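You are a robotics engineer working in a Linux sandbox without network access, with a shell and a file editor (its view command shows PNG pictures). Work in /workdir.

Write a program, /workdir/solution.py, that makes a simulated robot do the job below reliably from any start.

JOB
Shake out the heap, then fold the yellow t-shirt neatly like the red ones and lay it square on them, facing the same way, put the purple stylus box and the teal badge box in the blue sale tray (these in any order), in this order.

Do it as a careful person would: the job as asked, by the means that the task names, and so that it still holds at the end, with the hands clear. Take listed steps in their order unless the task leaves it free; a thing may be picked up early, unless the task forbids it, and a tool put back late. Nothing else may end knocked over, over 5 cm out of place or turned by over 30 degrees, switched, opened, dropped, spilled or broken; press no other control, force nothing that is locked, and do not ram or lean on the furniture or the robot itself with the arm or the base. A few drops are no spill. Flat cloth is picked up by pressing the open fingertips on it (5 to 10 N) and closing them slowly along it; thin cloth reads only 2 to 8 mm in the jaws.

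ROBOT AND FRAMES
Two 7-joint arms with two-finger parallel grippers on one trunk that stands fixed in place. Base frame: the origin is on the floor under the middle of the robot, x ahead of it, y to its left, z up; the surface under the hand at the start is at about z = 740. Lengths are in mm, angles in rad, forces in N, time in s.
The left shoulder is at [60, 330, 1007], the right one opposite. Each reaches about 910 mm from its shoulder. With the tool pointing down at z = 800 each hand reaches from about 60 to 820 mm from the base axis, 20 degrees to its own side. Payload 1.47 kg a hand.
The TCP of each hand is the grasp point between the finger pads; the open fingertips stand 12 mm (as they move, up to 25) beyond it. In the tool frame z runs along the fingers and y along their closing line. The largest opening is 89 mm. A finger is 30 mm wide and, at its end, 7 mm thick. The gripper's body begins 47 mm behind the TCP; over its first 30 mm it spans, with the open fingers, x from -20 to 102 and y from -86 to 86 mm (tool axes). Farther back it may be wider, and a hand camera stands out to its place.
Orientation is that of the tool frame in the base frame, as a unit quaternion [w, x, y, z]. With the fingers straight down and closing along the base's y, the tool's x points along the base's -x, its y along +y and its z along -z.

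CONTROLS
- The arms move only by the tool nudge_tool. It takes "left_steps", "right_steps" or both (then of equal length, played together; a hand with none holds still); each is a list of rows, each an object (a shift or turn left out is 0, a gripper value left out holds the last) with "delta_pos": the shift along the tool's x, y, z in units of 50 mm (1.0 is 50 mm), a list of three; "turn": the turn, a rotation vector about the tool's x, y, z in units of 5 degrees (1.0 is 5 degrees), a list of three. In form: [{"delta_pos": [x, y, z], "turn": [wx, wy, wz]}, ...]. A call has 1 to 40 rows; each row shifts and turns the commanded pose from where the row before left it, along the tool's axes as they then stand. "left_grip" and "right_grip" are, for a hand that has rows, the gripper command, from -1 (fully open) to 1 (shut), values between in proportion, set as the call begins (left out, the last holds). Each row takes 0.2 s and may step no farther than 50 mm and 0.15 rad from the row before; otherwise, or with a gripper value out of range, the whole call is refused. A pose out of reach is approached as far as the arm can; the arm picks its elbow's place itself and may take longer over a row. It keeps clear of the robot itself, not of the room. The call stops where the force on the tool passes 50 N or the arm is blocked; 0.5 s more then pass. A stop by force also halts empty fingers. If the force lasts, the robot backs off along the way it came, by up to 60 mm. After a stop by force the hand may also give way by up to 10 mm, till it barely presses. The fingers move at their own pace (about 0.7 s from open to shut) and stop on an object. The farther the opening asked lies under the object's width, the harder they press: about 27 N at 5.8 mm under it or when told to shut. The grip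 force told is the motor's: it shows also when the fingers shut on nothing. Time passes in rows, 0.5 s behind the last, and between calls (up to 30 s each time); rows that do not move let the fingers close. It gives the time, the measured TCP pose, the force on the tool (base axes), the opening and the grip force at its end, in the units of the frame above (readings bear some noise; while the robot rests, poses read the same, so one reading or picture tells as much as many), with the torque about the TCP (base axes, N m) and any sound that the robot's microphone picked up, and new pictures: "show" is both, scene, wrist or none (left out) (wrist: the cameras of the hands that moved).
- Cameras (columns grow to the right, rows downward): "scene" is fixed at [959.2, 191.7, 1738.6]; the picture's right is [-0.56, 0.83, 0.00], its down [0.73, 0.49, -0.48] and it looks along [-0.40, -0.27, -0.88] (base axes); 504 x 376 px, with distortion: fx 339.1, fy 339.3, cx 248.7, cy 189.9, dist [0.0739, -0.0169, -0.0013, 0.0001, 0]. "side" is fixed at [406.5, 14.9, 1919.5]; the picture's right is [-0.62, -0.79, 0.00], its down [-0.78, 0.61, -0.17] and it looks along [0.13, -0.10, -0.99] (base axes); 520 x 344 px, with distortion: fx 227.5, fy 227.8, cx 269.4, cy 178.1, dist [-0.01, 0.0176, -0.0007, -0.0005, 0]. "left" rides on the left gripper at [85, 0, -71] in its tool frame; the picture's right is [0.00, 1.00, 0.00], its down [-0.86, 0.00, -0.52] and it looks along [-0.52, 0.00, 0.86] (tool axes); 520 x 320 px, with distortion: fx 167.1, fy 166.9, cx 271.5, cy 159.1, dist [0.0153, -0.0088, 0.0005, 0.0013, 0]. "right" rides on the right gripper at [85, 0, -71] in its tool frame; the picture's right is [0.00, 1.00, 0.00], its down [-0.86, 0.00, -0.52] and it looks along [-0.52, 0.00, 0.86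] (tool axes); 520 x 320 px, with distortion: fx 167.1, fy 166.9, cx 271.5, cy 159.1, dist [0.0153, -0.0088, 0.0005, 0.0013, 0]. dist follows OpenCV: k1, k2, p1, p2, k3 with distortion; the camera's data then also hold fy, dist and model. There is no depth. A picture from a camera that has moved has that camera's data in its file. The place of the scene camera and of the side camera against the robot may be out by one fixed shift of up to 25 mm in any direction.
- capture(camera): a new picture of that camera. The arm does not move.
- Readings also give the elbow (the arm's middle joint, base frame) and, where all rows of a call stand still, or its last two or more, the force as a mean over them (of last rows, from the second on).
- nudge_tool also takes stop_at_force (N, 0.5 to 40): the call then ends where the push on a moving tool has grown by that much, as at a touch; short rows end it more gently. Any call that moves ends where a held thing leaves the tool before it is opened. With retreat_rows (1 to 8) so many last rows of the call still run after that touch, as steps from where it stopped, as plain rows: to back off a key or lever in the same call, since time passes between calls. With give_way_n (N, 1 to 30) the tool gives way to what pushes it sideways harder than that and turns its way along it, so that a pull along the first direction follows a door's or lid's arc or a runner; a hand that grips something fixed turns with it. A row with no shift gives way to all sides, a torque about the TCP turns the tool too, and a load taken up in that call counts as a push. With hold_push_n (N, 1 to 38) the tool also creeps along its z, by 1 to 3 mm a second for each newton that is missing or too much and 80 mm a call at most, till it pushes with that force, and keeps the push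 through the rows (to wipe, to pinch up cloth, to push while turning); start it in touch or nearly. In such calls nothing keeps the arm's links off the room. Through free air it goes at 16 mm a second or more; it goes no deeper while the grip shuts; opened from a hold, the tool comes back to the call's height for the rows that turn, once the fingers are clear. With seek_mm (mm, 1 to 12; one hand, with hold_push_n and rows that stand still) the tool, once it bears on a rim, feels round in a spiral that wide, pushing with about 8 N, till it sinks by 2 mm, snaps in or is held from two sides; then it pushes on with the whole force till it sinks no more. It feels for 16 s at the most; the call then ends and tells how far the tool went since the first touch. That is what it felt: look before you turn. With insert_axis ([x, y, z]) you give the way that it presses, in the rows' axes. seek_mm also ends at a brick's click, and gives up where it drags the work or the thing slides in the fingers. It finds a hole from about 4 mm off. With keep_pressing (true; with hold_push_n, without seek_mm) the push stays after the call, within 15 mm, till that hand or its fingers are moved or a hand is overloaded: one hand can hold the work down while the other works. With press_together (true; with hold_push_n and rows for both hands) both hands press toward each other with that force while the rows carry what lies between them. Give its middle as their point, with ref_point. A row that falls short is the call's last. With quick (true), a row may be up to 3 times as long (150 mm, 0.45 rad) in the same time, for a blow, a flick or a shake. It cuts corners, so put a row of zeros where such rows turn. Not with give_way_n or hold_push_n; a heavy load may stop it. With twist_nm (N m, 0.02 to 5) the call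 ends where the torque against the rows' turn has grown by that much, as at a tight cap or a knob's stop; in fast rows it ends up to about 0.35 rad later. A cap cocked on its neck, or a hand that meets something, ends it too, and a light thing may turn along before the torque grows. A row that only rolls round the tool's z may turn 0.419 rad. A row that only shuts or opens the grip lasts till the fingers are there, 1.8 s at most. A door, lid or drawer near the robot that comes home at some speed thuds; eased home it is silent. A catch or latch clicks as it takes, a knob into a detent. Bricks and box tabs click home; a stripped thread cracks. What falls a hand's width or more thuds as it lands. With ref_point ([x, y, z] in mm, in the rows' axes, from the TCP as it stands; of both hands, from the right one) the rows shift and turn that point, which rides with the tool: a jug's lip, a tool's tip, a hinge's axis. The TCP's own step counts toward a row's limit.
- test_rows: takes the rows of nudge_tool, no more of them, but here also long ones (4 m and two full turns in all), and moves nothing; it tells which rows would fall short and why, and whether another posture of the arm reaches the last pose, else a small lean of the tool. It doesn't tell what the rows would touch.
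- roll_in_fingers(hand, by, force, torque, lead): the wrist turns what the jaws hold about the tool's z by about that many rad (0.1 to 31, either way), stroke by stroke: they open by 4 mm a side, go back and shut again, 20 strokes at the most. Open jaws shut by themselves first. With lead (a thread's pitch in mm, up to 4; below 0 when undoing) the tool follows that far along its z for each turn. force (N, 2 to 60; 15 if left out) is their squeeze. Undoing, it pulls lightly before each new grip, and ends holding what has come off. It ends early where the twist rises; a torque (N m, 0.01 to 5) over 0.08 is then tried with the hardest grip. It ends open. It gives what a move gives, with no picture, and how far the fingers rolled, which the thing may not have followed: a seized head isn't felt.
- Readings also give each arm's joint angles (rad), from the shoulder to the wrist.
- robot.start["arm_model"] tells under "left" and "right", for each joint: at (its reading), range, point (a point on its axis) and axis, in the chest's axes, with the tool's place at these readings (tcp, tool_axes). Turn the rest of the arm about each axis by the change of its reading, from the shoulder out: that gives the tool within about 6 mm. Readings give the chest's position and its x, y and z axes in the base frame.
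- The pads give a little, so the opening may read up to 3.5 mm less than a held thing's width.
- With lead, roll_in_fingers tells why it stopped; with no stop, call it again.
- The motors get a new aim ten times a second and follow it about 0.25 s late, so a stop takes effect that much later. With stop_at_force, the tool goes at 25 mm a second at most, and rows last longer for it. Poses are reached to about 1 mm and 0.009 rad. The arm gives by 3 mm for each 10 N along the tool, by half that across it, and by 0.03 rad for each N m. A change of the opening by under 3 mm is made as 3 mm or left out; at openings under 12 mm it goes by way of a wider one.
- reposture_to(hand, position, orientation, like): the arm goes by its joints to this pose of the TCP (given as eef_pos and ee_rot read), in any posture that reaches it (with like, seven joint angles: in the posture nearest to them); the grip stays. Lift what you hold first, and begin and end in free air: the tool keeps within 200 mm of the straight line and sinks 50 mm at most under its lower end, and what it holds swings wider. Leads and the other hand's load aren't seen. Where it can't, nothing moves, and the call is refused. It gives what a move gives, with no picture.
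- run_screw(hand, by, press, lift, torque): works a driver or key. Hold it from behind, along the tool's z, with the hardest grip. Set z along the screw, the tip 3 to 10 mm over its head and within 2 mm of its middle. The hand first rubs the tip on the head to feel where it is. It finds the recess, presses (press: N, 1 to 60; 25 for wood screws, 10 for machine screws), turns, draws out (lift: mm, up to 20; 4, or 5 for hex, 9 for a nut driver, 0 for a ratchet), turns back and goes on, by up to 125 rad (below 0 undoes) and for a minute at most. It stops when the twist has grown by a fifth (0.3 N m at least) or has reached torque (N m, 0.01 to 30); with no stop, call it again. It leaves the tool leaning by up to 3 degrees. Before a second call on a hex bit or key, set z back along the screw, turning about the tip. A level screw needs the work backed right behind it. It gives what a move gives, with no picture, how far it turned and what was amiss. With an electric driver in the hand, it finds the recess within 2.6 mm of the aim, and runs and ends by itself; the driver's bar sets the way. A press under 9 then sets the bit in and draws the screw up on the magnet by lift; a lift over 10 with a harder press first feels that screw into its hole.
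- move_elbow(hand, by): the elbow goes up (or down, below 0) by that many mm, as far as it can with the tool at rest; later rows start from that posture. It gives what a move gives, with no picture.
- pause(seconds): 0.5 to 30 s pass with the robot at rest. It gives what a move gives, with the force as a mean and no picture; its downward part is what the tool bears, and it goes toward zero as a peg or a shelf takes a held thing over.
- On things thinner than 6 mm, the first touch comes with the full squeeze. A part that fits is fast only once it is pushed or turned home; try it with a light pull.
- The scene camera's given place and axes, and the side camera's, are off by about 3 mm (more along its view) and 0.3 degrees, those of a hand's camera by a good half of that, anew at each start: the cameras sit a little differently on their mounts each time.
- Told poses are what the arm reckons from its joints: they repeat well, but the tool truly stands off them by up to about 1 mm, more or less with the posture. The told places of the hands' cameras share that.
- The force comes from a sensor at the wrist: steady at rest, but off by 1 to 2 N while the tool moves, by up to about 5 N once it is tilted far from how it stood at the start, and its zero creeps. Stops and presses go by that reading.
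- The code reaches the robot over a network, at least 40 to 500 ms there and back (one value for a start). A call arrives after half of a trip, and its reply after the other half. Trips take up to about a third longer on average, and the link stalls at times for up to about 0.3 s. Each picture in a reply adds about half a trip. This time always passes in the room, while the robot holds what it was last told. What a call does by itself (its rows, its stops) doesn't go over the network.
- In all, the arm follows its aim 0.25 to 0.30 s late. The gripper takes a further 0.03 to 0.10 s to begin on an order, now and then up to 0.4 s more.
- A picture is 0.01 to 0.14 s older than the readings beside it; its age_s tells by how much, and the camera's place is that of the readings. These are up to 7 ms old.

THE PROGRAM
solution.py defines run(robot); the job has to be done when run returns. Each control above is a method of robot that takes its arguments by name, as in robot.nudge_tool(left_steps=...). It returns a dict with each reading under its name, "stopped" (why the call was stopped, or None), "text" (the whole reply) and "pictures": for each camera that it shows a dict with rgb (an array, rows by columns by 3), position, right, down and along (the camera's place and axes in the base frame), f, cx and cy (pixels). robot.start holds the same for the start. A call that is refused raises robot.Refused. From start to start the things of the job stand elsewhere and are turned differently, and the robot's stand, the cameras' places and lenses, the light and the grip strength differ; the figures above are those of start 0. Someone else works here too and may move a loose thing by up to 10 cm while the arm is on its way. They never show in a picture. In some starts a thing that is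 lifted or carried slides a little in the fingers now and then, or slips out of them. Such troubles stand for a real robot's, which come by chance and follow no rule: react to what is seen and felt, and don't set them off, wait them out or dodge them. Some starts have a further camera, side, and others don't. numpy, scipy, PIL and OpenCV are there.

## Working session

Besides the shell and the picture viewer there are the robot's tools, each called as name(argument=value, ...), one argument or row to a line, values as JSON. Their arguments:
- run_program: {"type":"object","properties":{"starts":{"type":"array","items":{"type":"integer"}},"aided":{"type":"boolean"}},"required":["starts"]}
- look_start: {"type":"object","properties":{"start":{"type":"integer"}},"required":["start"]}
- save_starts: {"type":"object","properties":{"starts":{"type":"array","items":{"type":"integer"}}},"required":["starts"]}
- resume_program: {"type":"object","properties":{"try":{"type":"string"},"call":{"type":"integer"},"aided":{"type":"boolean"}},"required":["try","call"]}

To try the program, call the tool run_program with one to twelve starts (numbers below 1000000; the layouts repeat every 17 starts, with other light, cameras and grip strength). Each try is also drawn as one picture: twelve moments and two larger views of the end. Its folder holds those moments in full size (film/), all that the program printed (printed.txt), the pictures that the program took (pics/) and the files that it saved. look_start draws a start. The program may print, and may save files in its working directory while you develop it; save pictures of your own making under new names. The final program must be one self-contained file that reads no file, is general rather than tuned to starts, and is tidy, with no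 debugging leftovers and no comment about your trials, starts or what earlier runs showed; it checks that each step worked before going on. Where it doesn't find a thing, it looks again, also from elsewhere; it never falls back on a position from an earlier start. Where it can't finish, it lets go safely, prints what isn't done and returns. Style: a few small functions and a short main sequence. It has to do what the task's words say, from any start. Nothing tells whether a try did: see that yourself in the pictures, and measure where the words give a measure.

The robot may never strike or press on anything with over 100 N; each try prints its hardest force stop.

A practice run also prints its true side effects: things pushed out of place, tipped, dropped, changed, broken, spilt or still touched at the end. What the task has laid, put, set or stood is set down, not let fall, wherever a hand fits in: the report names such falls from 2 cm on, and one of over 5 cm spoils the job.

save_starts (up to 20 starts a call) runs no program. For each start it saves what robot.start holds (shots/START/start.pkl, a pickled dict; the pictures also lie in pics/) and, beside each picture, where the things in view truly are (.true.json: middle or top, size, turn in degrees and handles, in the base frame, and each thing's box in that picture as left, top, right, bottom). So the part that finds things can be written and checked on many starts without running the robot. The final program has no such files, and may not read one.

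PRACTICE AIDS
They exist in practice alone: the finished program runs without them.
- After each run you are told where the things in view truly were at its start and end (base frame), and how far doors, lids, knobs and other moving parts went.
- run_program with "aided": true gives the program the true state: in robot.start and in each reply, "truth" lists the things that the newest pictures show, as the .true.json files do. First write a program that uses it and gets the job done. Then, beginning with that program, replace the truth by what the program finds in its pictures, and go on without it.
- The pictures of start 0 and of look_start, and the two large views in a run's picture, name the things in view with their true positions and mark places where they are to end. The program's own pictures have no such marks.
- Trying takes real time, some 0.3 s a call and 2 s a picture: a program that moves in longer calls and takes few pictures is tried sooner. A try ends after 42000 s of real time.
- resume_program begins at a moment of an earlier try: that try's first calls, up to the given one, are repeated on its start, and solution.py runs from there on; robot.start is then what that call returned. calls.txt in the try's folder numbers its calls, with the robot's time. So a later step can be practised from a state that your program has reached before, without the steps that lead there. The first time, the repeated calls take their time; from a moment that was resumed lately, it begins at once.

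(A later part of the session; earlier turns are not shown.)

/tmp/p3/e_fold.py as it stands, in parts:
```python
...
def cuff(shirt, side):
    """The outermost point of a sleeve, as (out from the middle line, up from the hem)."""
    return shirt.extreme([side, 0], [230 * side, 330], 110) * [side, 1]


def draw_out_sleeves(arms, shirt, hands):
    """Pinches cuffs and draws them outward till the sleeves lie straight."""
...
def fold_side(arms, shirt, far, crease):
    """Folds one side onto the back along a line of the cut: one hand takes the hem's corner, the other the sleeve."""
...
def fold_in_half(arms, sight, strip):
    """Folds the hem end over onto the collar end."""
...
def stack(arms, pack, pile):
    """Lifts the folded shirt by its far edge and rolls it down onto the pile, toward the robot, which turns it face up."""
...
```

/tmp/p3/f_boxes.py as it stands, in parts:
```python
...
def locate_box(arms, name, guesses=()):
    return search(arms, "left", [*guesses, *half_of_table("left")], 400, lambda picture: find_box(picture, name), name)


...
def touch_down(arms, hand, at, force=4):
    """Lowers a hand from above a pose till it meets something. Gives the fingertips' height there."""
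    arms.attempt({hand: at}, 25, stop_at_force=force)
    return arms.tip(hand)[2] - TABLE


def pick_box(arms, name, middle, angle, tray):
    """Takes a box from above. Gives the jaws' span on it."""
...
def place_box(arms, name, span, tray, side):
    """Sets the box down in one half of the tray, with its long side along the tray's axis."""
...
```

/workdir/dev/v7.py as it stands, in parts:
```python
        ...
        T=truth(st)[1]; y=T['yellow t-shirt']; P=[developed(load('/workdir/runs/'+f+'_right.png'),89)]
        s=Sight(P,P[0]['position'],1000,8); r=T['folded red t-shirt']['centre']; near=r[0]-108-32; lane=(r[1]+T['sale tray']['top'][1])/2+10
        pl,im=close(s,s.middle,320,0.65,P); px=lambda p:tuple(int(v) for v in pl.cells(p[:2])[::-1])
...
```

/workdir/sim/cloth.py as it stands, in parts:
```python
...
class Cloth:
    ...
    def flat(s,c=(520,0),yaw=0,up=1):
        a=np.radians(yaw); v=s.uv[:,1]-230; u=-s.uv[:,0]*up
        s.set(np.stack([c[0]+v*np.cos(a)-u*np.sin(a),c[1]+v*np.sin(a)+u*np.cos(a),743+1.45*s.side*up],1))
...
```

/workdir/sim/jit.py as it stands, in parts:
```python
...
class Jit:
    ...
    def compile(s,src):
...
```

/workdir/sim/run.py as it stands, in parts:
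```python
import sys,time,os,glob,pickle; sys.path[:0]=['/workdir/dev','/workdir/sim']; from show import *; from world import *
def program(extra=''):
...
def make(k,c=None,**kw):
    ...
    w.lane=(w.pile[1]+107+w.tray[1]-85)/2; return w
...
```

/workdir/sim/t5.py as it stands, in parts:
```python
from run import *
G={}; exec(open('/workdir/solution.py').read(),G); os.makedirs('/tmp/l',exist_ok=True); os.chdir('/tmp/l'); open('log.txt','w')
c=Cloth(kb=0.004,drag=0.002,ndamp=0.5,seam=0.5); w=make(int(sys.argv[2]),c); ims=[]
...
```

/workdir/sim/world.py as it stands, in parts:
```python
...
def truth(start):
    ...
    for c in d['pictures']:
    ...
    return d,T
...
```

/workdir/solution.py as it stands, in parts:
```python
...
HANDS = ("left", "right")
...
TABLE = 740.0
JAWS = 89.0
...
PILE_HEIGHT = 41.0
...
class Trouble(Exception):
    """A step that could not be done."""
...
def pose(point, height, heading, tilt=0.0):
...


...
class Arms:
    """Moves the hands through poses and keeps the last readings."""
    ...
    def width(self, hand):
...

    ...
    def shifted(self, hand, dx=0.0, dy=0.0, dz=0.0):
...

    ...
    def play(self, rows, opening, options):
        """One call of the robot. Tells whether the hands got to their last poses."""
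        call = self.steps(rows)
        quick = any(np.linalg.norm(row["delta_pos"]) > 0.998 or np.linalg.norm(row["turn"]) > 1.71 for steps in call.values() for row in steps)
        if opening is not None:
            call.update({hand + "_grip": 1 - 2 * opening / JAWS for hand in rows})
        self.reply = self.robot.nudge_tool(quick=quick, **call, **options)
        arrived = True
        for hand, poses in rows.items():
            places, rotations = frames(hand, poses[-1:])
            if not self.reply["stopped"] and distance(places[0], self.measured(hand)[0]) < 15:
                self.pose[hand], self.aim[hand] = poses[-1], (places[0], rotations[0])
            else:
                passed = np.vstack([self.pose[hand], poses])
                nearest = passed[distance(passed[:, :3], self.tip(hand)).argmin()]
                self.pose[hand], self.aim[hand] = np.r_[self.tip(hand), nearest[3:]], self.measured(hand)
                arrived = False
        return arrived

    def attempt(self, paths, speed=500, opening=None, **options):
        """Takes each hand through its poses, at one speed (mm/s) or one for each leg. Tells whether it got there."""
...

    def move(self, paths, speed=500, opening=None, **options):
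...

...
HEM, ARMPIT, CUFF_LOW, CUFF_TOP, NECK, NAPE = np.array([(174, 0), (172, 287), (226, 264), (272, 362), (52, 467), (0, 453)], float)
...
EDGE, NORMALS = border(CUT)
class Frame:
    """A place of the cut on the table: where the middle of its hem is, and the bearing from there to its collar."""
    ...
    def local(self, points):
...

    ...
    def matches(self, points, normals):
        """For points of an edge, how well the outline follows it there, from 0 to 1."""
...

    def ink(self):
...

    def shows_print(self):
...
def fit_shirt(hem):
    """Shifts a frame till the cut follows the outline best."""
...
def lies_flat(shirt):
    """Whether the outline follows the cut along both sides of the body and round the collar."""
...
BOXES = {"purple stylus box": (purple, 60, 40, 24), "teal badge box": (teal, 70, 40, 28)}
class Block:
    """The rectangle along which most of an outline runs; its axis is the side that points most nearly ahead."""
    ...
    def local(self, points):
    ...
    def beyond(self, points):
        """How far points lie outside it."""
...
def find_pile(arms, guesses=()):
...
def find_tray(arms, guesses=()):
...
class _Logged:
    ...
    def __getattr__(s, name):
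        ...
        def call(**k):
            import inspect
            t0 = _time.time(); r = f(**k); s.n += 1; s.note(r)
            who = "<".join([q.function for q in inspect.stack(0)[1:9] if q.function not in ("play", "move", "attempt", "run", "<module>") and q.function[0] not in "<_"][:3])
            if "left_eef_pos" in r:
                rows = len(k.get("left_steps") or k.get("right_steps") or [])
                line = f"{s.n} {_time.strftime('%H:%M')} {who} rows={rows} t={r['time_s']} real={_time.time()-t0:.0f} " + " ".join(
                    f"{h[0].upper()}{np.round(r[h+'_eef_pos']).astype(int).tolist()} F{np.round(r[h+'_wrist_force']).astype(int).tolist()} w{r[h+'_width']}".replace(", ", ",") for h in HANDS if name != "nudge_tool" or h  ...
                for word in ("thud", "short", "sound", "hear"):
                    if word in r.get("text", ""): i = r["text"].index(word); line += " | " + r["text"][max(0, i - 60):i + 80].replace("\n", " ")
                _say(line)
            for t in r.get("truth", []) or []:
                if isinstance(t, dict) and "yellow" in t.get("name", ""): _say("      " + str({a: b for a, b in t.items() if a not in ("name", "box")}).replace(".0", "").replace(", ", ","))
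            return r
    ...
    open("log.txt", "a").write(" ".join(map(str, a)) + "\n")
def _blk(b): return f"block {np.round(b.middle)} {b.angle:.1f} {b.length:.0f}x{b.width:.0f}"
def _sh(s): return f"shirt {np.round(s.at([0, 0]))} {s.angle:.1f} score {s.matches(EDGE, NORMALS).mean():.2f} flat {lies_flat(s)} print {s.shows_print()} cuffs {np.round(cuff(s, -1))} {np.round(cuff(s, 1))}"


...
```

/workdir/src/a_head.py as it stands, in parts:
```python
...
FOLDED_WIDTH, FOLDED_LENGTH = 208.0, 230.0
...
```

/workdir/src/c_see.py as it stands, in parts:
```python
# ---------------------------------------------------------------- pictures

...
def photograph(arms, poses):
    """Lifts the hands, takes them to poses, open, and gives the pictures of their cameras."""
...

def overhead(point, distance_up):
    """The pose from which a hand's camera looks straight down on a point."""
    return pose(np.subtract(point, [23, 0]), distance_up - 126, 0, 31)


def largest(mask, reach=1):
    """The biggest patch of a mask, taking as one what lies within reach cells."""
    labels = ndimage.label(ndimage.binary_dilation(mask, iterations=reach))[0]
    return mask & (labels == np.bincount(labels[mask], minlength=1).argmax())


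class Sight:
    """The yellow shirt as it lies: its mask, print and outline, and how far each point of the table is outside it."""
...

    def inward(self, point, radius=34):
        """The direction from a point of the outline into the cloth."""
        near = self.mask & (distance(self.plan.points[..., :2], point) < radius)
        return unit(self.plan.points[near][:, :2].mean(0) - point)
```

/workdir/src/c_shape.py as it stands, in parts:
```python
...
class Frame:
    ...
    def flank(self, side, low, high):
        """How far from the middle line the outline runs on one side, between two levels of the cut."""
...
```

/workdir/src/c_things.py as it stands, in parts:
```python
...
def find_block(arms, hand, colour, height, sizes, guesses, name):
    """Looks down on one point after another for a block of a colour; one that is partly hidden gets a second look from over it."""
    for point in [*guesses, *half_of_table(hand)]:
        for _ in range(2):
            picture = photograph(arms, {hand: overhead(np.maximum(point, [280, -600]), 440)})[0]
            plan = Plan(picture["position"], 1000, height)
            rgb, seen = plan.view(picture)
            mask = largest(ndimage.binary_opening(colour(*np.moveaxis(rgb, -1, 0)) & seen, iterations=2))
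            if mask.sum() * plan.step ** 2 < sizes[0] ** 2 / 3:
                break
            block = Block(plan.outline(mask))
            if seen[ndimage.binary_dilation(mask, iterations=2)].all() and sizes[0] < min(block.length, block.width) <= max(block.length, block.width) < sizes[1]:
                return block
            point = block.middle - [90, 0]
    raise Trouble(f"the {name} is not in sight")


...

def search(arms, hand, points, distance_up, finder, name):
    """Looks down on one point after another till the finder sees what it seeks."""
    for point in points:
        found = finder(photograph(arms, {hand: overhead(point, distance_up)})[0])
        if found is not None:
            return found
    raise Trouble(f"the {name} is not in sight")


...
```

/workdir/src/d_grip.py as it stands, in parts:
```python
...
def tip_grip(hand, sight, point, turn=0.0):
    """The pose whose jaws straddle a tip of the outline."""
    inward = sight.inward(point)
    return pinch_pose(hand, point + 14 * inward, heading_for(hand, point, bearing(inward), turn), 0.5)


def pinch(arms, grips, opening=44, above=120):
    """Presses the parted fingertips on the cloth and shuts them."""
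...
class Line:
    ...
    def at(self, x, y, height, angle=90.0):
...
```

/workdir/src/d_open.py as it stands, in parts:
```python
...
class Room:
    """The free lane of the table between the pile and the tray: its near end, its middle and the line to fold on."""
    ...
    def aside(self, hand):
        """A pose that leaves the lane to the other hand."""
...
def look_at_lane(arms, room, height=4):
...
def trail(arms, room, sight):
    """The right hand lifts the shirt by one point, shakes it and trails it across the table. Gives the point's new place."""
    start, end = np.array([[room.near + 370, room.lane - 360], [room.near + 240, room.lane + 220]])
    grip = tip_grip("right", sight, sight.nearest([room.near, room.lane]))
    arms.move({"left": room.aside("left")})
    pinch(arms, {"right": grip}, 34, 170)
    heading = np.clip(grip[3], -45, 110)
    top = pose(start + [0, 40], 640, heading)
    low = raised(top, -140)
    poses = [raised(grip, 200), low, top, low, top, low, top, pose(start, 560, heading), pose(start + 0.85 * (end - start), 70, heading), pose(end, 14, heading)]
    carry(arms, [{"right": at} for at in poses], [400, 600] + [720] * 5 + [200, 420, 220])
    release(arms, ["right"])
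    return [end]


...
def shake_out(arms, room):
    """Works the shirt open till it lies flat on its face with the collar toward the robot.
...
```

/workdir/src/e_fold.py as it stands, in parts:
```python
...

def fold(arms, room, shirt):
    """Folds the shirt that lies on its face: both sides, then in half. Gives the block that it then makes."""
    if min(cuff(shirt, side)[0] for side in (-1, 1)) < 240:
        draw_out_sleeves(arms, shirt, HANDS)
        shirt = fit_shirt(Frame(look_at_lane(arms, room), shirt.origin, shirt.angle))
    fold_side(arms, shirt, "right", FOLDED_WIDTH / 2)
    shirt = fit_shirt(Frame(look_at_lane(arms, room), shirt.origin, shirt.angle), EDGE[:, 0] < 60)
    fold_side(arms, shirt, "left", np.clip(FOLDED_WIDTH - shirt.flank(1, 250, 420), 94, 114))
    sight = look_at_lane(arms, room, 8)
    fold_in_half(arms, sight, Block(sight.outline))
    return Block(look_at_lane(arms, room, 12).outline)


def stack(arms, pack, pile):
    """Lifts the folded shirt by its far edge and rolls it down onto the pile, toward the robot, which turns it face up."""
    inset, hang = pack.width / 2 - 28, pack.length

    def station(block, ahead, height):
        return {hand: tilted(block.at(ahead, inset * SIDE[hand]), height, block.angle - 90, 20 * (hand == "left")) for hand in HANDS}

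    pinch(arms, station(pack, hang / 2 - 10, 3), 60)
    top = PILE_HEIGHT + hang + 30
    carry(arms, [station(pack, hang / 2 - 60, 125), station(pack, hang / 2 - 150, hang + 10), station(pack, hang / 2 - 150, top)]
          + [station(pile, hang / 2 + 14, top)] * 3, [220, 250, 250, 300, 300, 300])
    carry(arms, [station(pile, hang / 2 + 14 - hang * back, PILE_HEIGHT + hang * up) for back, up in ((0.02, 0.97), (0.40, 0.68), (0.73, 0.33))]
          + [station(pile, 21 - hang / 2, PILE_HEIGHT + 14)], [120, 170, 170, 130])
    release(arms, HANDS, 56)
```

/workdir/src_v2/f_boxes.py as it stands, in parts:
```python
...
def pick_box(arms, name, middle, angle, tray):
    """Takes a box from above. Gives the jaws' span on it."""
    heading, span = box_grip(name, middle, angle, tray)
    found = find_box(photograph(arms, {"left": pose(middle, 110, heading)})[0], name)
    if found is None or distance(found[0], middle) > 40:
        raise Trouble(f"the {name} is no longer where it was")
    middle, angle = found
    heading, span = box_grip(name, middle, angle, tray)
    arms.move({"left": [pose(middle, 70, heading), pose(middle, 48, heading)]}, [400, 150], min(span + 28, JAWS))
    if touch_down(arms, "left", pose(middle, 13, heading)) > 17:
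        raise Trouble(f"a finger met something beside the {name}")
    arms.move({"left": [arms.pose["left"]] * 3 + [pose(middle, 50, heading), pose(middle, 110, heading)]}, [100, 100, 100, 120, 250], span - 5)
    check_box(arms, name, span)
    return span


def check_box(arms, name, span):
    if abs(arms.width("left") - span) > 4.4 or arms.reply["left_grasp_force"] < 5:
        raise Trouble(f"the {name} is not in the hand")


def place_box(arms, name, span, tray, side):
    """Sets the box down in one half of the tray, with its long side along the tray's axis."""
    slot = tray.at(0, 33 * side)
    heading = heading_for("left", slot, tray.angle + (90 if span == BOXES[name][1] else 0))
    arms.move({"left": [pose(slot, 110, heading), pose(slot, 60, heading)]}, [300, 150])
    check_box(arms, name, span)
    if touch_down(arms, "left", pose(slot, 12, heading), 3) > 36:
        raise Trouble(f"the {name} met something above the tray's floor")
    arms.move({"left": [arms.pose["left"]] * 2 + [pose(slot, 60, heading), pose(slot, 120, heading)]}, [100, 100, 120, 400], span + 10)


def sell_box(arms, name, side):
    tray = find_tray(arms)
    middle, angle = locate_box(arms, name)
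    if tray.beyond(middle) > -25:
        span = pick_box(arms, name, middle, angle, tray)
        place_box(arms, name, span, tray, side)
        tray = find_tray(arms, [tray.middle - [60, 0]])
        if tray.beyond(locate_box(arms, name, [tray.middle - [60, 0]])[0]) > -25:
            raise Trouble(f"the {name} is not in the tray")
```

View /workdir/view/a.png

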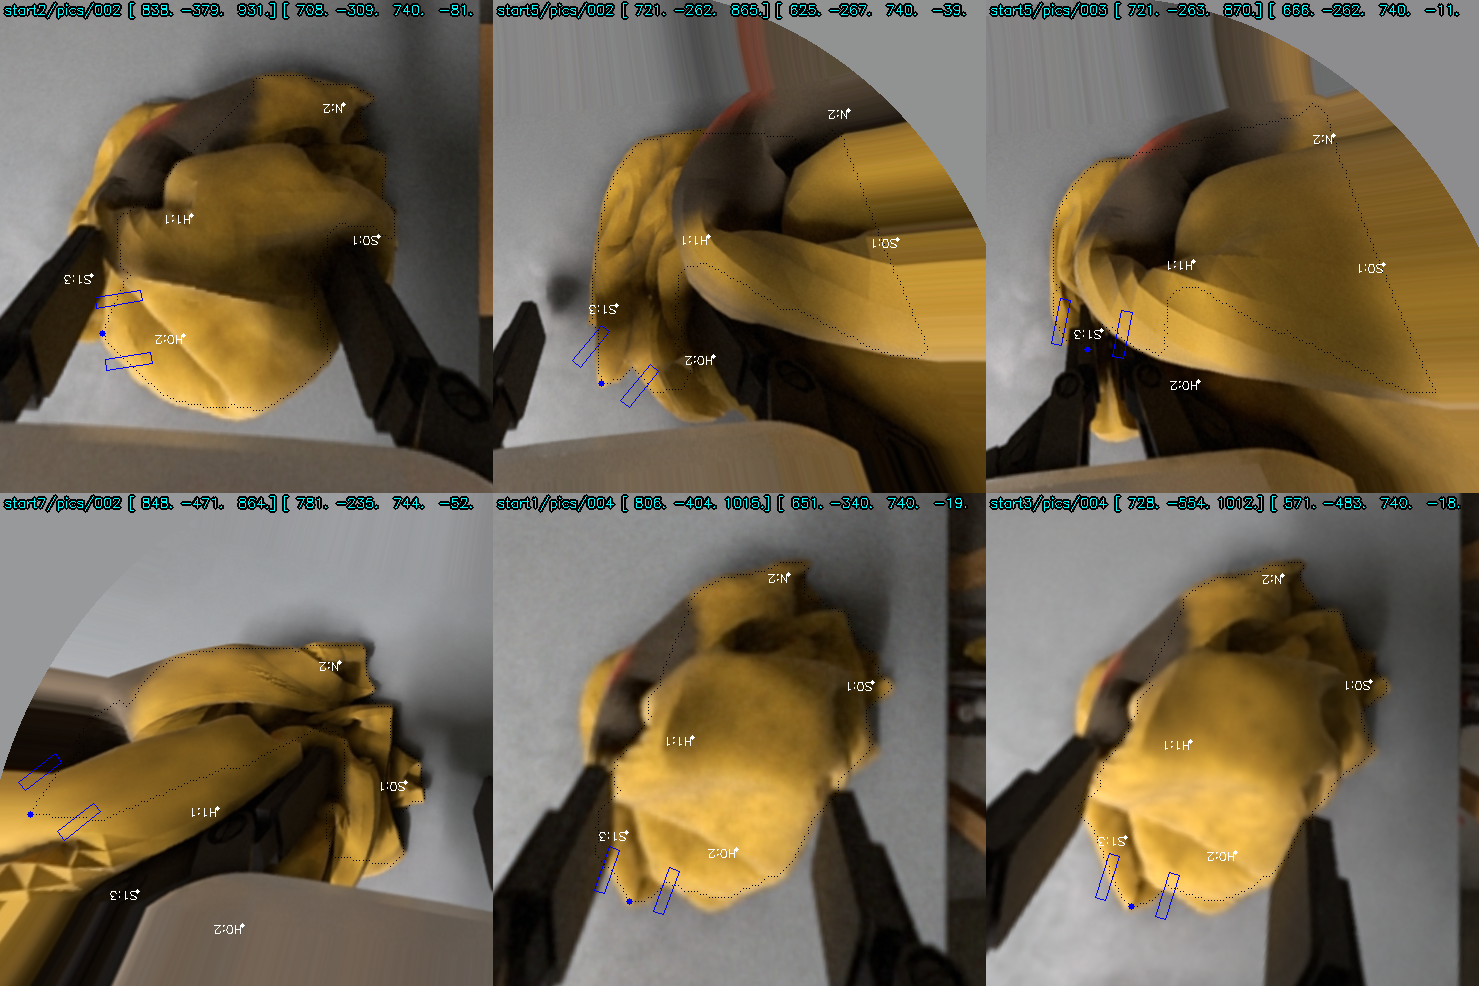

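```bash
cd /workdir; python3 - <<'E'
p='src/d_grip.py'; s=open(p).read()
s=s.replace("    inward = sight.inward(point)\n","    inward = sight.inward(point, 24)\n")
open(p,'w').write(s)
p='src/c_see.py'; s=open(p).read()
s=s.replace("def inward(self, point, radius=34):","def inward(self, point, radius):")
open(p,'w').write(s)
p='src/d_open.py'; s=open(p).read()
s=s.replace('pinch(arms, {"right": grip}, 34, 170)','pinch(arms, {"right": grip}, 30, 170)')
open(p,'w').write(s)

p='src/e_fold.py'; s=open(p).read()
a=s.index('def fold(arms'); b=s.index('def stack(')
s=s[:a]+'''def squared(sight, length, step):
    """The block that the shirt makes, if it has the size that it should and nothing sticks out."""
    block = Block(sight.outline)
    if abs(block.width - FOLDED_WIDTH) > 22 or abs(block.length - length) > 22 or block.beyond(sight.outline).max() > 18:
        raise Trouble(f"the shirt is not square after {step}")
    return block


def fold(arms, room, shirt):
    """Folds the shirt that lies on its face: both sides, then in half. Gives the block that it then makes."""
    if min(cuff(shirt, side)[0] for side in (-1, 1)) < 240:
        draw_out_sleeves(arms, shirt, HANDS)
        shirt = fit_shirt(Frame(look_at_lane(arms, room), shirt.origin, shirt.angle))
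    fold_side(arms, shirt, "right", FOLDED_WIDTH / 2)
    shirt = fit_shirt(Frame(look_at_lane(arms, room), shirt.origin, shirt.angle), EDGE[:, 0] < 60)
    if max(shirt.flank(1, level, level + 60) for level in range(10, 380, 60)) > FOLDED_WIDTH / 2 + 30:
        raise Trouble("the shirt's side did not fold in")
    fold_side(arms, shirt, "left", np.clip(FOLDED_WIDTH - shirt.flank(1, 250, 420), 94, 114))
    sight = look_at_lane(arms, room, 8)
    fold_in_half(arms, sight, squared(sight, NAPE[1], "folding its sides"))
    return squared(look_at_lane(arms, room, 12), FOLDED_LENGTH, "folding it in half")


'''+s[b:]+'''

def check_stack(arms, pile):
    sight = Sight(photograph(arms, {"right": overhead(np.maximum(pile.middle - [70, 0], [280, -600]), 440)}), pile.middle, 600, PILE_HEIGHT + 12)
    pack = squared(sight, FOLDED_LENGTH, "laying it on the pile")
    if np.abs(pile.local(pack.middle)).max() > 20 or abs(pack.angle - pile.angle) > 8 or sight.ink.sum() < 400:
        raise Trouble("the shirt does not lie square and face up on the pile")


def put_shirt_away(arms):
    room = Room(find_pile(arms), find_tray(arms))
    for tries_left in (2, 1, 0):
        shirt = shake_out(arms, room)
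        try:
            pack = fold(arms, room, shirt)
            pile = find_pile(arms, [room.pile.middle - [90, 0]])
            stack(arms, pack, pile)
            break
        except Trouble:
            lay_down(arms, room)
            if not tries_left:
                raise
    check_stack(arms, pile)

'''
open(p,'w').write(s)

p='src/f_boxes.py'; s=open(p).read()
s=s.replace('pose(middle, 50, heading), pose(middle, 110, heading)]}, [100, 100, 100, 120, 250]','pose(middle, 45, heading), pose(middle, 78, heading)]}, [100, 100, 100, 120, 200]')
s=s.replace('[pose(slot, 110, heading), pose(slot, 60, heading)]}, [300, 150])','[pose(slot, 78, heading), pose(slot, 56, heading)]}, [250, 120])')
a=s.index('def sell_box(')
s=s[:a]+'''def put_aside(arms, tray):
    """Frees the left hand; a box that it holds is set down on the table beside the tray."""
    heading = arms.pose["left"][3]
    if arms.width("left") > 15 and arms.reply["left_grasp_force"] > 5:
        spot = [450, tray.middle[1] - 220]
        arms.attempt({"left": [pose(arms.pose["left"], 90, heading), pose(spot, 90, heading), pose(spot, 45, heading)]}, 200)
        touch_down(arms, "left", pose(spot, 2, heading), 3)
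    arms.attempt({"left": [arms.pose["left"]] * 2 + [pose(arms.pose["left"], 130, heading)]}, [100, 100, 200], min(arms.width("left") + 12, JAWS))


def sell_box(arms, name, side):
    """Puts a box in the tray and looks whether it is there; if not, it starts again from where the box is now."""
    guesses = []
    for tries_left in range(5, -1, -1):
        tray = find_tray(arms, guesses)
        middle, angle = locate_box(arms, name, guesses)
        if tray.beyond(middle) < -25:
            return
        if tries_left:
            try:
                place_box(arms, name, pick_box(arms, name, middle, angle, tray), tray, side)
                guesses = [tray.middle - [90, 0]]
            except Trouble:
                put_aside(arms, tray)
    raise Trouble("it did not stay in the hand or in the tray")

'''
open(p,'w').write(s)
open('src/g_main.py','w').write('''
# ---------------------------------------------------------------- the job

def clear_hands(arms):
    arms.attempt({hand: [arms.pose[hand]] * 2 + [arms.shifted(hand, dz=max(0, TABLE + 250 - arms.pose[hand][2]))] for hand in HANDS}, [100, 100, 300], JAWS)


def run(robot):
    arms = Arms(robot)
    steps = [("shaking out, folding and stacking the yellow t-shirt", put_shirt_away, ())]
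    steps += [(f"putting the {name} in the tray", sell_box, (name, side)) for name, side in zip(BOXES, (-1, 1))]
    for title, step, details in steps:
        try:
            step(arms, *details)
        except (Trouble, robot.Refused) as trouble:
            print(f"Not done: {title} ({trouble})")
            clear_hands(arms)
''')
E
cat > dev/logger.py <<'E'


import time as _time, sys as _sys, traceback as _tb
class _Logged:
    def __init__(s, robot):
        s._r = robot; s.start = robot.start; s.Refused = robot.Refused; s.n = 0; s.truth = {}; s.note(robot.start)
    def note(s, r):
        for t in r.get("truth", []) or []:
            if isinstance(t, dict) and not ("red" in t.get("name", "") and t["centre"][2] < 760): s.truth[t["name"]] = t
    def __getattr__(s, name):
        f = getattr(s._r, name)
        def call(**k):
            import inspect
            t0 = _time.time(); r = f(**k); s.n += 1; s.note(r)
            who = "<".join([q.function for q in inspect.stack(0)[1:12] if q.function not in ("play", "move", "attempt", "run", "<module>") and q.function[0] not in "<_"][:2])
            if "left_eef_pos" in r:
                rows = len(k.get("left_steps") or k.get("right_steps") or [])
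                line = f"{s.n} {_time.strftime('%H:%M')} {who} r{rows} t={r['time_s']} real={_time.time()-t0:.0f} " + " ".join(
                    f"{h[0].upper()}{np.round(r[h+'_eef_pos']).astype(int).tolist()} F{np.round(r[h+'_wrist_force']).astype(int).tolist()} w{r[h+'_width']}".replace(", ", ",") for h in HANDS if name != "nudge_tool" or h + "_steps" in k) + (f" STOP {r['stopped'][:110]}" if r["stopped"] else "")
                for word in ("thud", "short", "sound", "hear"):
                    if word in r.get("text", ""): i = r["text"].index(word); line += " | " + r["text"][max(0, i - 60):i + 80].replace("\n", " ")
                _say(line)
            for t in r.get("truth", []) or []:
                if isinstance(t, dict) and "yellow" in t.get("name", ""): _say("      " + str({a: b for a, b in t.items() if a not in ("name", "box")}).replace(".0,", ",").replace(".0]", "]").replace(", ", ","))
            return r
        return call
def _say(*a):
    open("log.txt", "a").write(" ".join(map(str, a)) + "\n")
def _blk(b): return f"block {np.round(b.middle)} {b.angle:.1f} {b.length:.0f}x{b.width:.0f}"
def _sh(s): return f"shirt {np.round(s.at([0, 0]))} {s.angle:.1f} score {s.matches(EDGE, NORMALS).mean():.2f} flat {lies_flat(s)} print {s.shows_print()} cuffs {np.round(cuff(s, -1))} {np.round(cuff(s, 1))}"
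def _fmt(v):
    n = type(v).__name__
    if n == "Block": return _blk(v)
    if n == "Frame": return _sh(v)
    if n == "Sight": return f"sight {np.round(v.middle)} area {v.area/1000:.0f} hidden {v.hidden:.0f} ink {v.ink.sum()}"
    if n in ("Arms", "Room", "function"): return ""
    if isinstance(v, dict): return "{" + " ".join(f"{k}:{_fmt(x)}" for k, x in v.items()) + "}"
    if isinstance(v, (list, tuple)): return "(" + " ".join(_fmt(x) for x in v) + ")"
    if isinstance(v, (np.ndarray, float)): return str(np.round(v).astype(int).tolist()).replace(" ", "")
    return str(v)
def _trace(*names, args=True):
    for _n in names:
        def _w(*a, _f=globals()[_n], _n=_n, **k):
            if args: _say(">>", _n, *[_fmt(x) for x in a if type(x).__name__ != "Sight"])
            try: r = _f(*a, **k)
            except Exception as e: _say("!!", _n, repr(e)); raise
            if r is not None: _say("<<", _n, _fmt(r))
            return r
        globals()[_n] = _w
E
cat > dev/x5.py <<'E'

MOST_MOVES = 9
_trace("trail", "spread", "lay_from_hem", "turn_hem", "lay_down", "draw_out_sleeves", "fold_side", "fold_in_half", "stack", "check_stack", "pick_box", "place_box", "put_aside", "pinch")
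_trace("find_shirt", "find_hem", "find_pile", "find_tray", "locate_box", "shake_out", "fit_shirt", args=False)
def squared(sight, length, step):
    block = Block(sight.outline); _say("squared", step, _blk(block), "out", round(block.beyond(sight.outline).max()))
    if abs(block.width - FOLDED_WIDTH) > 60 or abs(block.length - length) > 60: raise SystemExit("bad fold")
    return block
_lay_down = lay_down
def lay_down(arms, room):
    _say("TROUBLE", repr(_sys.exc_info()[1]))
    if any(q.name in ("fold", "stack") for q in _tb.extract_tb(_sys.exc_info()[2])): _lay_down(arms, room); raise SystemExit("back end")
    return _lay_down(arms, room)
_run = run
def run(robot):
    try: _run(_Logged(robot))
    except SystemExit as e: _say("EXIT", e)
    except Exception: _say(_tb.format_exc())
E
cat > dev/dry.py <<'E'
import sys; sys.path[:0]=['/workdir/sim']
from run import *
os.makedirs('/tmp/dry',exist_ok=True); src=open('/workdir/solution.py').read(); os.chdir('/tmp/dry'); open('log.txt','w')
G={}; exec(compile(src,'solution','exec'),G); k=int(sys.argv[1])
c=Cloth(kb=0.004,drag=0.003,damp=1.0,ndamp=0.8,seam=0.0,mu=0.4,muc=0.3); w=make(k,c)
if len(sys.argv)>2: r=w.T['folded red t-shirt']['centre']; w.c.flat([r[0]+120,0],float(sys.argv[2]),int(sys.argv[3]))
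o=w.reply
def reply(*a,**kw):
    r=o(*a,**kw); r['left_grasp_force']=0; 
    if not r['pictures']: r.pop('truth')
    return r
w.reply=reply; G['run'](w); print(w.t,w.awake)
E
cat src/?_*.py dev/logger.py dev/x5.py > solution.py; export OMP_NUM_THREADS=1 OPENBLAS_NUM_THREADS=1; grep -n "def flat" -A6 sim/cloth.py; time python3 dev/dry.py 4 90 1; grep -v '^      ' /tmp/dry/log.txt | cut -c1-170 | head -90
```

```text
191:    def flat(s,c=(520,0),yaw=0,up=1):
192-        a=np.radians(yaw); v=s.uv[:,1]-230; u=-s.uv[:,0]*up
193-        s.set(np.stack([c[0]+v*np.cos(a)-u*np.sin(a),c[1]+v*np.sin(a)+u*np.cos(a),743+1.45*s.side*up],1))
194-    def step(s,idx=None,target=None):
195-        j=s.j; j.W[:]=1
196-        if idx is not None and len(idx): j.W[idx]=0; j.KV[idx,:3]=(target-s.x[idx])/s.DT
197-        he=np.where(j.W[s.E[:,0],0]!=j.W[s.E[:,1],0])[0]; j.nh[0]=len(he); j.HE[:len(he)]=he; j.F[:]=0
!! call 31 right pulls [-2. 23. -0.]
Not done: shaking out, folding and stacking the yellow t-shirt (the yellow shirt is not in sight)
!! call 35 arms close -5
!! call 36 arms close -5
Not done: putting the purple stylus box in the tray (the purple stylus box is not in sight)
Not done: putting the teal badge box in the tray (the teal badge box is not in sight)
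132.69999999999416 50.48000000000229
1 15:59 unwind r0 t=4 real=0 L[450,330,1050] F[0,0,0] w89.0 R[420,-194,1070] F[0,0,0] w89.0
2 15:59 unwind r0 t=8 real=0 L[450,330,1050] F[0,0,0] w89.0 R[450,-330,1050] F[0,0,0] w89.0
3 15:59 photograph<find_block r4 t=9.9 real=0 R[294,-420,1075] F[0,0,0] w89.0
4 15:59 photograph<find_block r3 t=11.5 real=0 R[244,-501,1075] F[0,0,0] w89.0
<< find_pile block [ 341. -504.] 0.7 226x198
5 15:59 photograph<find_block r4 t=13.4 real=0 L[294,420,1075] F[0,0,0] w89.0
6 15:59 photograph<find_block r5 t=15.4 real=0 L[508,279,1075] F[0,0,0] w89.0
<< find_tray block [638. 277.] 0.0 144x156
7 15:59 photograph<look_at_lane r6 t=17.7 real=0 L[399,112,1149] F[0,0,0] w89.0 R[399,-148,1149] F[0,0,0] w89.0
<< find_shirt sight [461.   5.] area 174 hidden 0 ink 2222
<< find_hem shirt [ 460. -227.] 89.7 score 0.82 flat True print True cuffs [268. 357.] [274. 355.]
<< fit_shirt shirt [ 461. -230.] 89.8 score 0.86 flat True print True cuffs [268. 360.] [274. 360.]
>> lay_from_hem   {left:[305,-220,740,0,0] right:[615,-221,740,0,0]}
>> pinch  {left:[305,-220,740,0,0] right:[615,-221,740,0,0]}
8 15:59 pinch<lay_from_hem r7 t=20.2 real=0 L[305,-220,765] F[0,0,0] w44.0 R[615,-221,765] F[0,0,0] w44.0
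9 15:59 pinch<lay_from_hem r2 t=22.4 real=3 L[305,-220,777] F[0,0,0] w3.3 R[615,-221,777] F[0,0,0] w3.3
10 15:59 carry<lay_from_hem r36 t=30.7 real=9 L[658,139,768] F[0,-1,0] w3.3 R[658,-174,768] F[0,0,0] w3.3
11 15:59 release<lay_from_hem r4 t=33.4 real=2 L[658,139,858] F[0,0,0] w44.0 R[658,-174,858] F[0,0,0] w44.0
12 15:59 photograph<look_at_lane r7 t=35.8 real=0 L[399,112,1149] F[0,0,0] w89.0 R[399,-148,1149] F[0,0,0] w89.0
<< find_shirt sight [456. -20.] area 169 hidden 0 ink 0
<< find_hem shirt [687. -19.] 180.3 score 0.83 flat True print False cuffs [263. 363.] [263. 355.]
<< fit_shirt shirt [689. -17.] 180.7 score 0.84 flat True print False cuffs [264. 364.] [262. 358.]
<< fit_shirt shirt [689. -17.] 180.7 score 0.84 flat True print False cuffs [264. 364.] [262. 358.]
<< shake_out shirt [689. -17.] 180.7 score 0.84 flat True print False cuffs [264. 364.] [262. 358.]
>> fold_side  shirt [689. -17.] 180.7 score 0.84 flat True print False cuffs [264. 364.] [262. 358.] right 104
>> pinch  {right:[666,-183,740,1,0] left:[340,-249,745,-44,20]} 44
13 15:59 pinch<fold_over r8 t=38.5 real=0 L[334,-243,768] F[0,0,0] w44.0 R[666,-183,765] F[0,0,0] w44.0
14 15:59 pinch<fold_over r2 t=40.7 real=2 L[334,-243,780] F[0,0,0] w4.0 R[666,-183,777] F[0,0,0] w4.3
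15 15:59 carry<fold_over r7 t=43.2 real=3 L[331,-75,782] F[0,0,0] w4.0 R[665,-69,774] F[0,0,0] w4.3
16 15:59 fold_over<fold_side r5 t=45.3 real=2 L[331,-33,872] F[0,0,0] w36.0 R[664,-27,864] F[0,0,0] w36.0
17 15:59 photograph<look_at_lane r5 t=47.3 real=0 L[399,112,1149] F[0,0,0] w89.0 R[399,-148,1149] F[0,0,0] w89.0
<< fit_shirt shirt [691. -31.] 180.8 score 0.51 flat False print False cuffs [269. 357.] [ 89. 370.]
>> fold_side  shirt [691. -31.] 180.8 score 0.51 flat False print False cuffs [269. 357.] [ 89. 370.] left 114
>> pinch  {left:[660,135,740,1,0] right:[337,192,745,46,20]} 44
18 15:59 pinch<fold_over r7 t=49.8 real=0 L[660,135,765] F[0,0,0] w44.0 R[331,185,768] F[0,0,0] w44.0
19 15:59 pinch<fold_over r2 t=52.0 real=3 L[660,135,777] F[0,0,0] w3.3 R[331,185,780] F[0,0,0] w4.7
20 15:59 carry<fold_over r7 t=54.5 real=4 L[662,40,774] F[0,0,0] w3.3 R[333,37,782] F[0,0,0] w4.7
21 15:59 fold_over<fold_side r5 t=56.6 real=2 L[662,-2,864] F[0,0,0] w36.0 R[333,-5,872] F[0,0,0] w36.0
22 15:59 photograph<look_at_lane r5 t=58.6 real=0 L[399,112,1149] F[0,0,0] w89.0 R[399,-148,1149] F[0,0,0] w89.0
squared folding its sides block [463.  -5.] 3.2 449x194 out 17
>> fold_in_half  block [463.  -5.] 3.2 449x194
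>> pinch  {left:[682,74,741,93,0] right:[681,-60,741,-87,0]} 50
23 15:59 pinch<fold_over r8 t=61.3 real=0 L[682,74,766] F[0,0,0] w50.0 R[681,-60,766] F[0,0,0] w50.0
24 15:59 pinch<fold_over r2 t=63.5 real=3 L[682,74,778] F[0,-1,0] w6.1 R[681,-60,778] F[0,0,0] w9.1
25 15:59 carry<fold_over r12 t=67.0 real=6 L[304,53,783] F[0,-1,0] w6.1 R[304,-81,783] F[0,0,0] w9.1
26 16:00 fold_over<fold_in_half r5 t=69.1 real=5 L[262,50,873] F[0,0,0] w36.0 R[262,-84,873] F[0,0,0] w36.0
27 16:00 photograph<look_at_lane r7 t=71.5 real=0 L[399,112,1149] F[0,0,0] w89.0 R[399,-148,1149] F[0,0,0] w89.0
squared folding it in half block [357. -12.] -0.5 227x191 out 13
28 16:00 photograph<find_block r6 t=73.8 real=0 R[244,-504,1075] F[0,0,0] w89.0
<< find_pile block [ 341. -504.] 0.0 226x200
>> stack  block [357. -12.] -0.5 227x191 block [ 341. -504.] 0.0 226x200
>> pinch  {left:[461,47,747,-90,20] right:[460,-80,743,-90,0]} 60
29 16:00 pinch<stack r8 t=76.4 real=0 L[461,56,771] F[0,0,0] w60.0 R[460,-80,768] F[0,0,0] w60.0
30 16:00 pinch<stack r2 t=78.7 real=4 L[461,56,783] F[0,-3,0] w14 R[460,-80,780] F[0,4,0] w12.1
31 16:00 carry<stack r19 t=83.6 real=10 L[463,-424,1056] F[0,-6,0] w14 R[469,-572,1063] F[-2,23,0] w12.1
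32 16:00 carry<stack r14 t=87.4 real=7 L[248,-434,822] F[0,-3,0] w14 R[249,-572,820] F[0,5,0] w12.1
33 16:00 release<stack r4 t=90.1 real=5 L[248,-434,912] F[0,0,0] w56.0 R[249,-572,910] F[0,0,0] w56.0
>> check_stack  block [ 341. -504.] 0.0 226x200
34 16:00 photograph<check_stack r7 t=92.6 real=5 R[244,-504,1075] F[0,0,0] w89.0
!! check_stack Trouble('the yellow shirt is not in sight')
35 16:00 clear_hands r4 t=95.2 real=6 L[248,-431,1011] F[0,0,0] w89.0 R[244,-504,1075] F[0,0,0] w89.0
36 16:00 photograph<find_block r10 t=98.3 real=4 L[294,420,1074] F[0,0,0] w89.0
37 16:00 photograph<find_block r5 t=100.3 real=0 L[507,280,1075] F[0,0,0] w89.0
<< find_tray block [638. 277.] 0.0 144x158
38 16:00 photograph<search r5 t=102.4 real=0 L[294,420,1034] F[0,0,0] w89.0
39 16:00 photograph<search r4 t=104.3 real=0 L[484,380,1034] F[0,0,0] w89.0
40 16:00 photograph<search r5 t=106.3 real=0 L[264,560,1034] F[0,0,0] w89.0
41 16:00 photograph<search r5 t=108.4 real=0 L[304,260,1034] F[0,0,0] w89.0
42 16:00 photograph<search r5 t=110.4 real=0 L[614,450,1034] F[0,0,0] w89.0
43 16:00 photograph<search r6 t=112.7 real=0 L[464,0,1035] F[0,0,0] w89.0
!! locate_box Trouble('the purple stylus box is not in sight')
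44 16:00 clear_hands r3 t=114.4 real=0 L[464,0,1035] F[0,0,0] w89.0 R[244,-504,1075] F[0,0,0] w89.0
45 16:00 photograph<find_block r6 t=116.6 real=0 L[294,420,1074] F[0,0,0] w89.0
46 16:00 photograph<find_block r5 t=118.7 real=0 L[507,280,1075] F[0,0,0] w89.0
<< find_tray block [638. 277.] 0.0 144x158
47 16:00 photograph<search r5 t=120.7 real=0 L[294,420,1034] F[0,0,0] w89.0
48 16:00 photograph<search r4 t=122.6 real=0 L[484,380,1034] F[0,0,0] w89.0
49 16:00 photograph<search r5 t=124.7 real=0 L[264,560,1034] F[0,0,0] w89.0
50 16:00 photograph<search r5 t=126.7 real=0 L[304,260,1034] F[0,0,0] w89.0
51 16:00 photograph<search r5 t=128.8 real=0 L[614,450,1034] F[0,0,0] w89.0
52 16:00 photograph<search r6 t=131.0 real=0 L[464,0,1035] F[0,0,0] w89.0
!! locate_box Trouble('the teal badge box is not in sight')
53 16:00 clear_hands r3 t=132.7 real=0 L[464,0,1035] F[0,0,0] w89.0 R[244,-504,1075] F[0,0,0] w89.0
real	1m29.409s
user	1m29.015s
sys	0m0.328s
```

```bash
cd /workdir; python3 - <<'E'
p='src/e_fold.py'; s=open(p).read()
s=s.replace('''def check_stack(arms, pile):
    sight = Sight(photograph(arms, {"right": overhead(np.maximum(pile.middle - [70, 0], [280, -600]), 440)}), pile.middle, 600, PILE_HEIGHT + 12)
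''','''def check_stack(arms, room, pile):
    arms.move({"left": [arms.shifted("left", dz=60), room.aside("left")]})
    sight = Sight([look_down(arms, "right", pile.middle - [90, 0], 440)], pile.middle, 600, PILE_HEIGHT + 12)
''').replace("    check_stack(arms, pile)","    check_stack(arms, room, pile)")
open(p,'w').write(s)
p='src/c_see.py'; s=open(p).read()
a=s.index('def overhead('); b=s.index('def largest(')
s=s[:a]+'''def look_down(arms, hand, point, height):
    """The picture of a hand's camera that looks straight down from over a point, or from as near the robot as it gets."""
    return photograph(arms, {hand: pose([max(point[0], 280) - 23, point[1]], height - 126, 0, 31)})[0]


'''+s[b:]
open(p,'w').write(s)
p='src/c_things.py'; s=open(p).read()
s=s.replace('photograph(arms, {hand: overhead(np.maximum(point, [280, -600]), 440)})[0]','look_down(arms, hand, point, 440)')
s=s.replace('def search(arms, hand, points, distance_up, finder, name):','def search(arms, hand, points, height, finder, name):').replace('finder(photograph(arms, {hand: overhead(point, distance_up)})[0])','finder(look_down(arms, hand, point, height))')
open(p,'w').write(s)
E
grep -n overhead src/*; sed -i 's/^w.reply=reply; G/fr=[]\ndef ons(w):\n    if int(round(w.t*50))%25==0 and os.environ.get("T0") and float(os.environ["T0"])<w.t<float(os.environ["T1"]): fr.append(lab(c.view(c=(400,-280),res=2.4,half=420),f"{w.t:.1f} zmin {c.x[:,2].min()-740:.0f} zmax {c.x[:,2].max()-740:.0f}"))\nw.onstep=ons\nw.reply=reply; G/' dev/dry.py; echo 'if fr: sheet(fr,6,"/workdir/view/a.png")' >> dev/dry.py; cat src/?_*.py dev/logger.py dev/x5.py > solution.py; export OMP_NUM_THREADS=1 OPENBLAS_NUM_THREADS=1; T0=78 T1=90.5 python3 dev/dry.py 4 90 1
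```

```text
!! call 31 right pulls [-2. 23. -0.]
Not done: shaking out, folding and stacking the yellow t-shirt (the yellow shirt is not in sight)
Not done: putting the purple stylus box in the tray (the purple stylus box is not in sight)
Not done: putting the teal badge box in the tray (the teal badge box is not in sight)
134.359999999995 50.48000000000229
```

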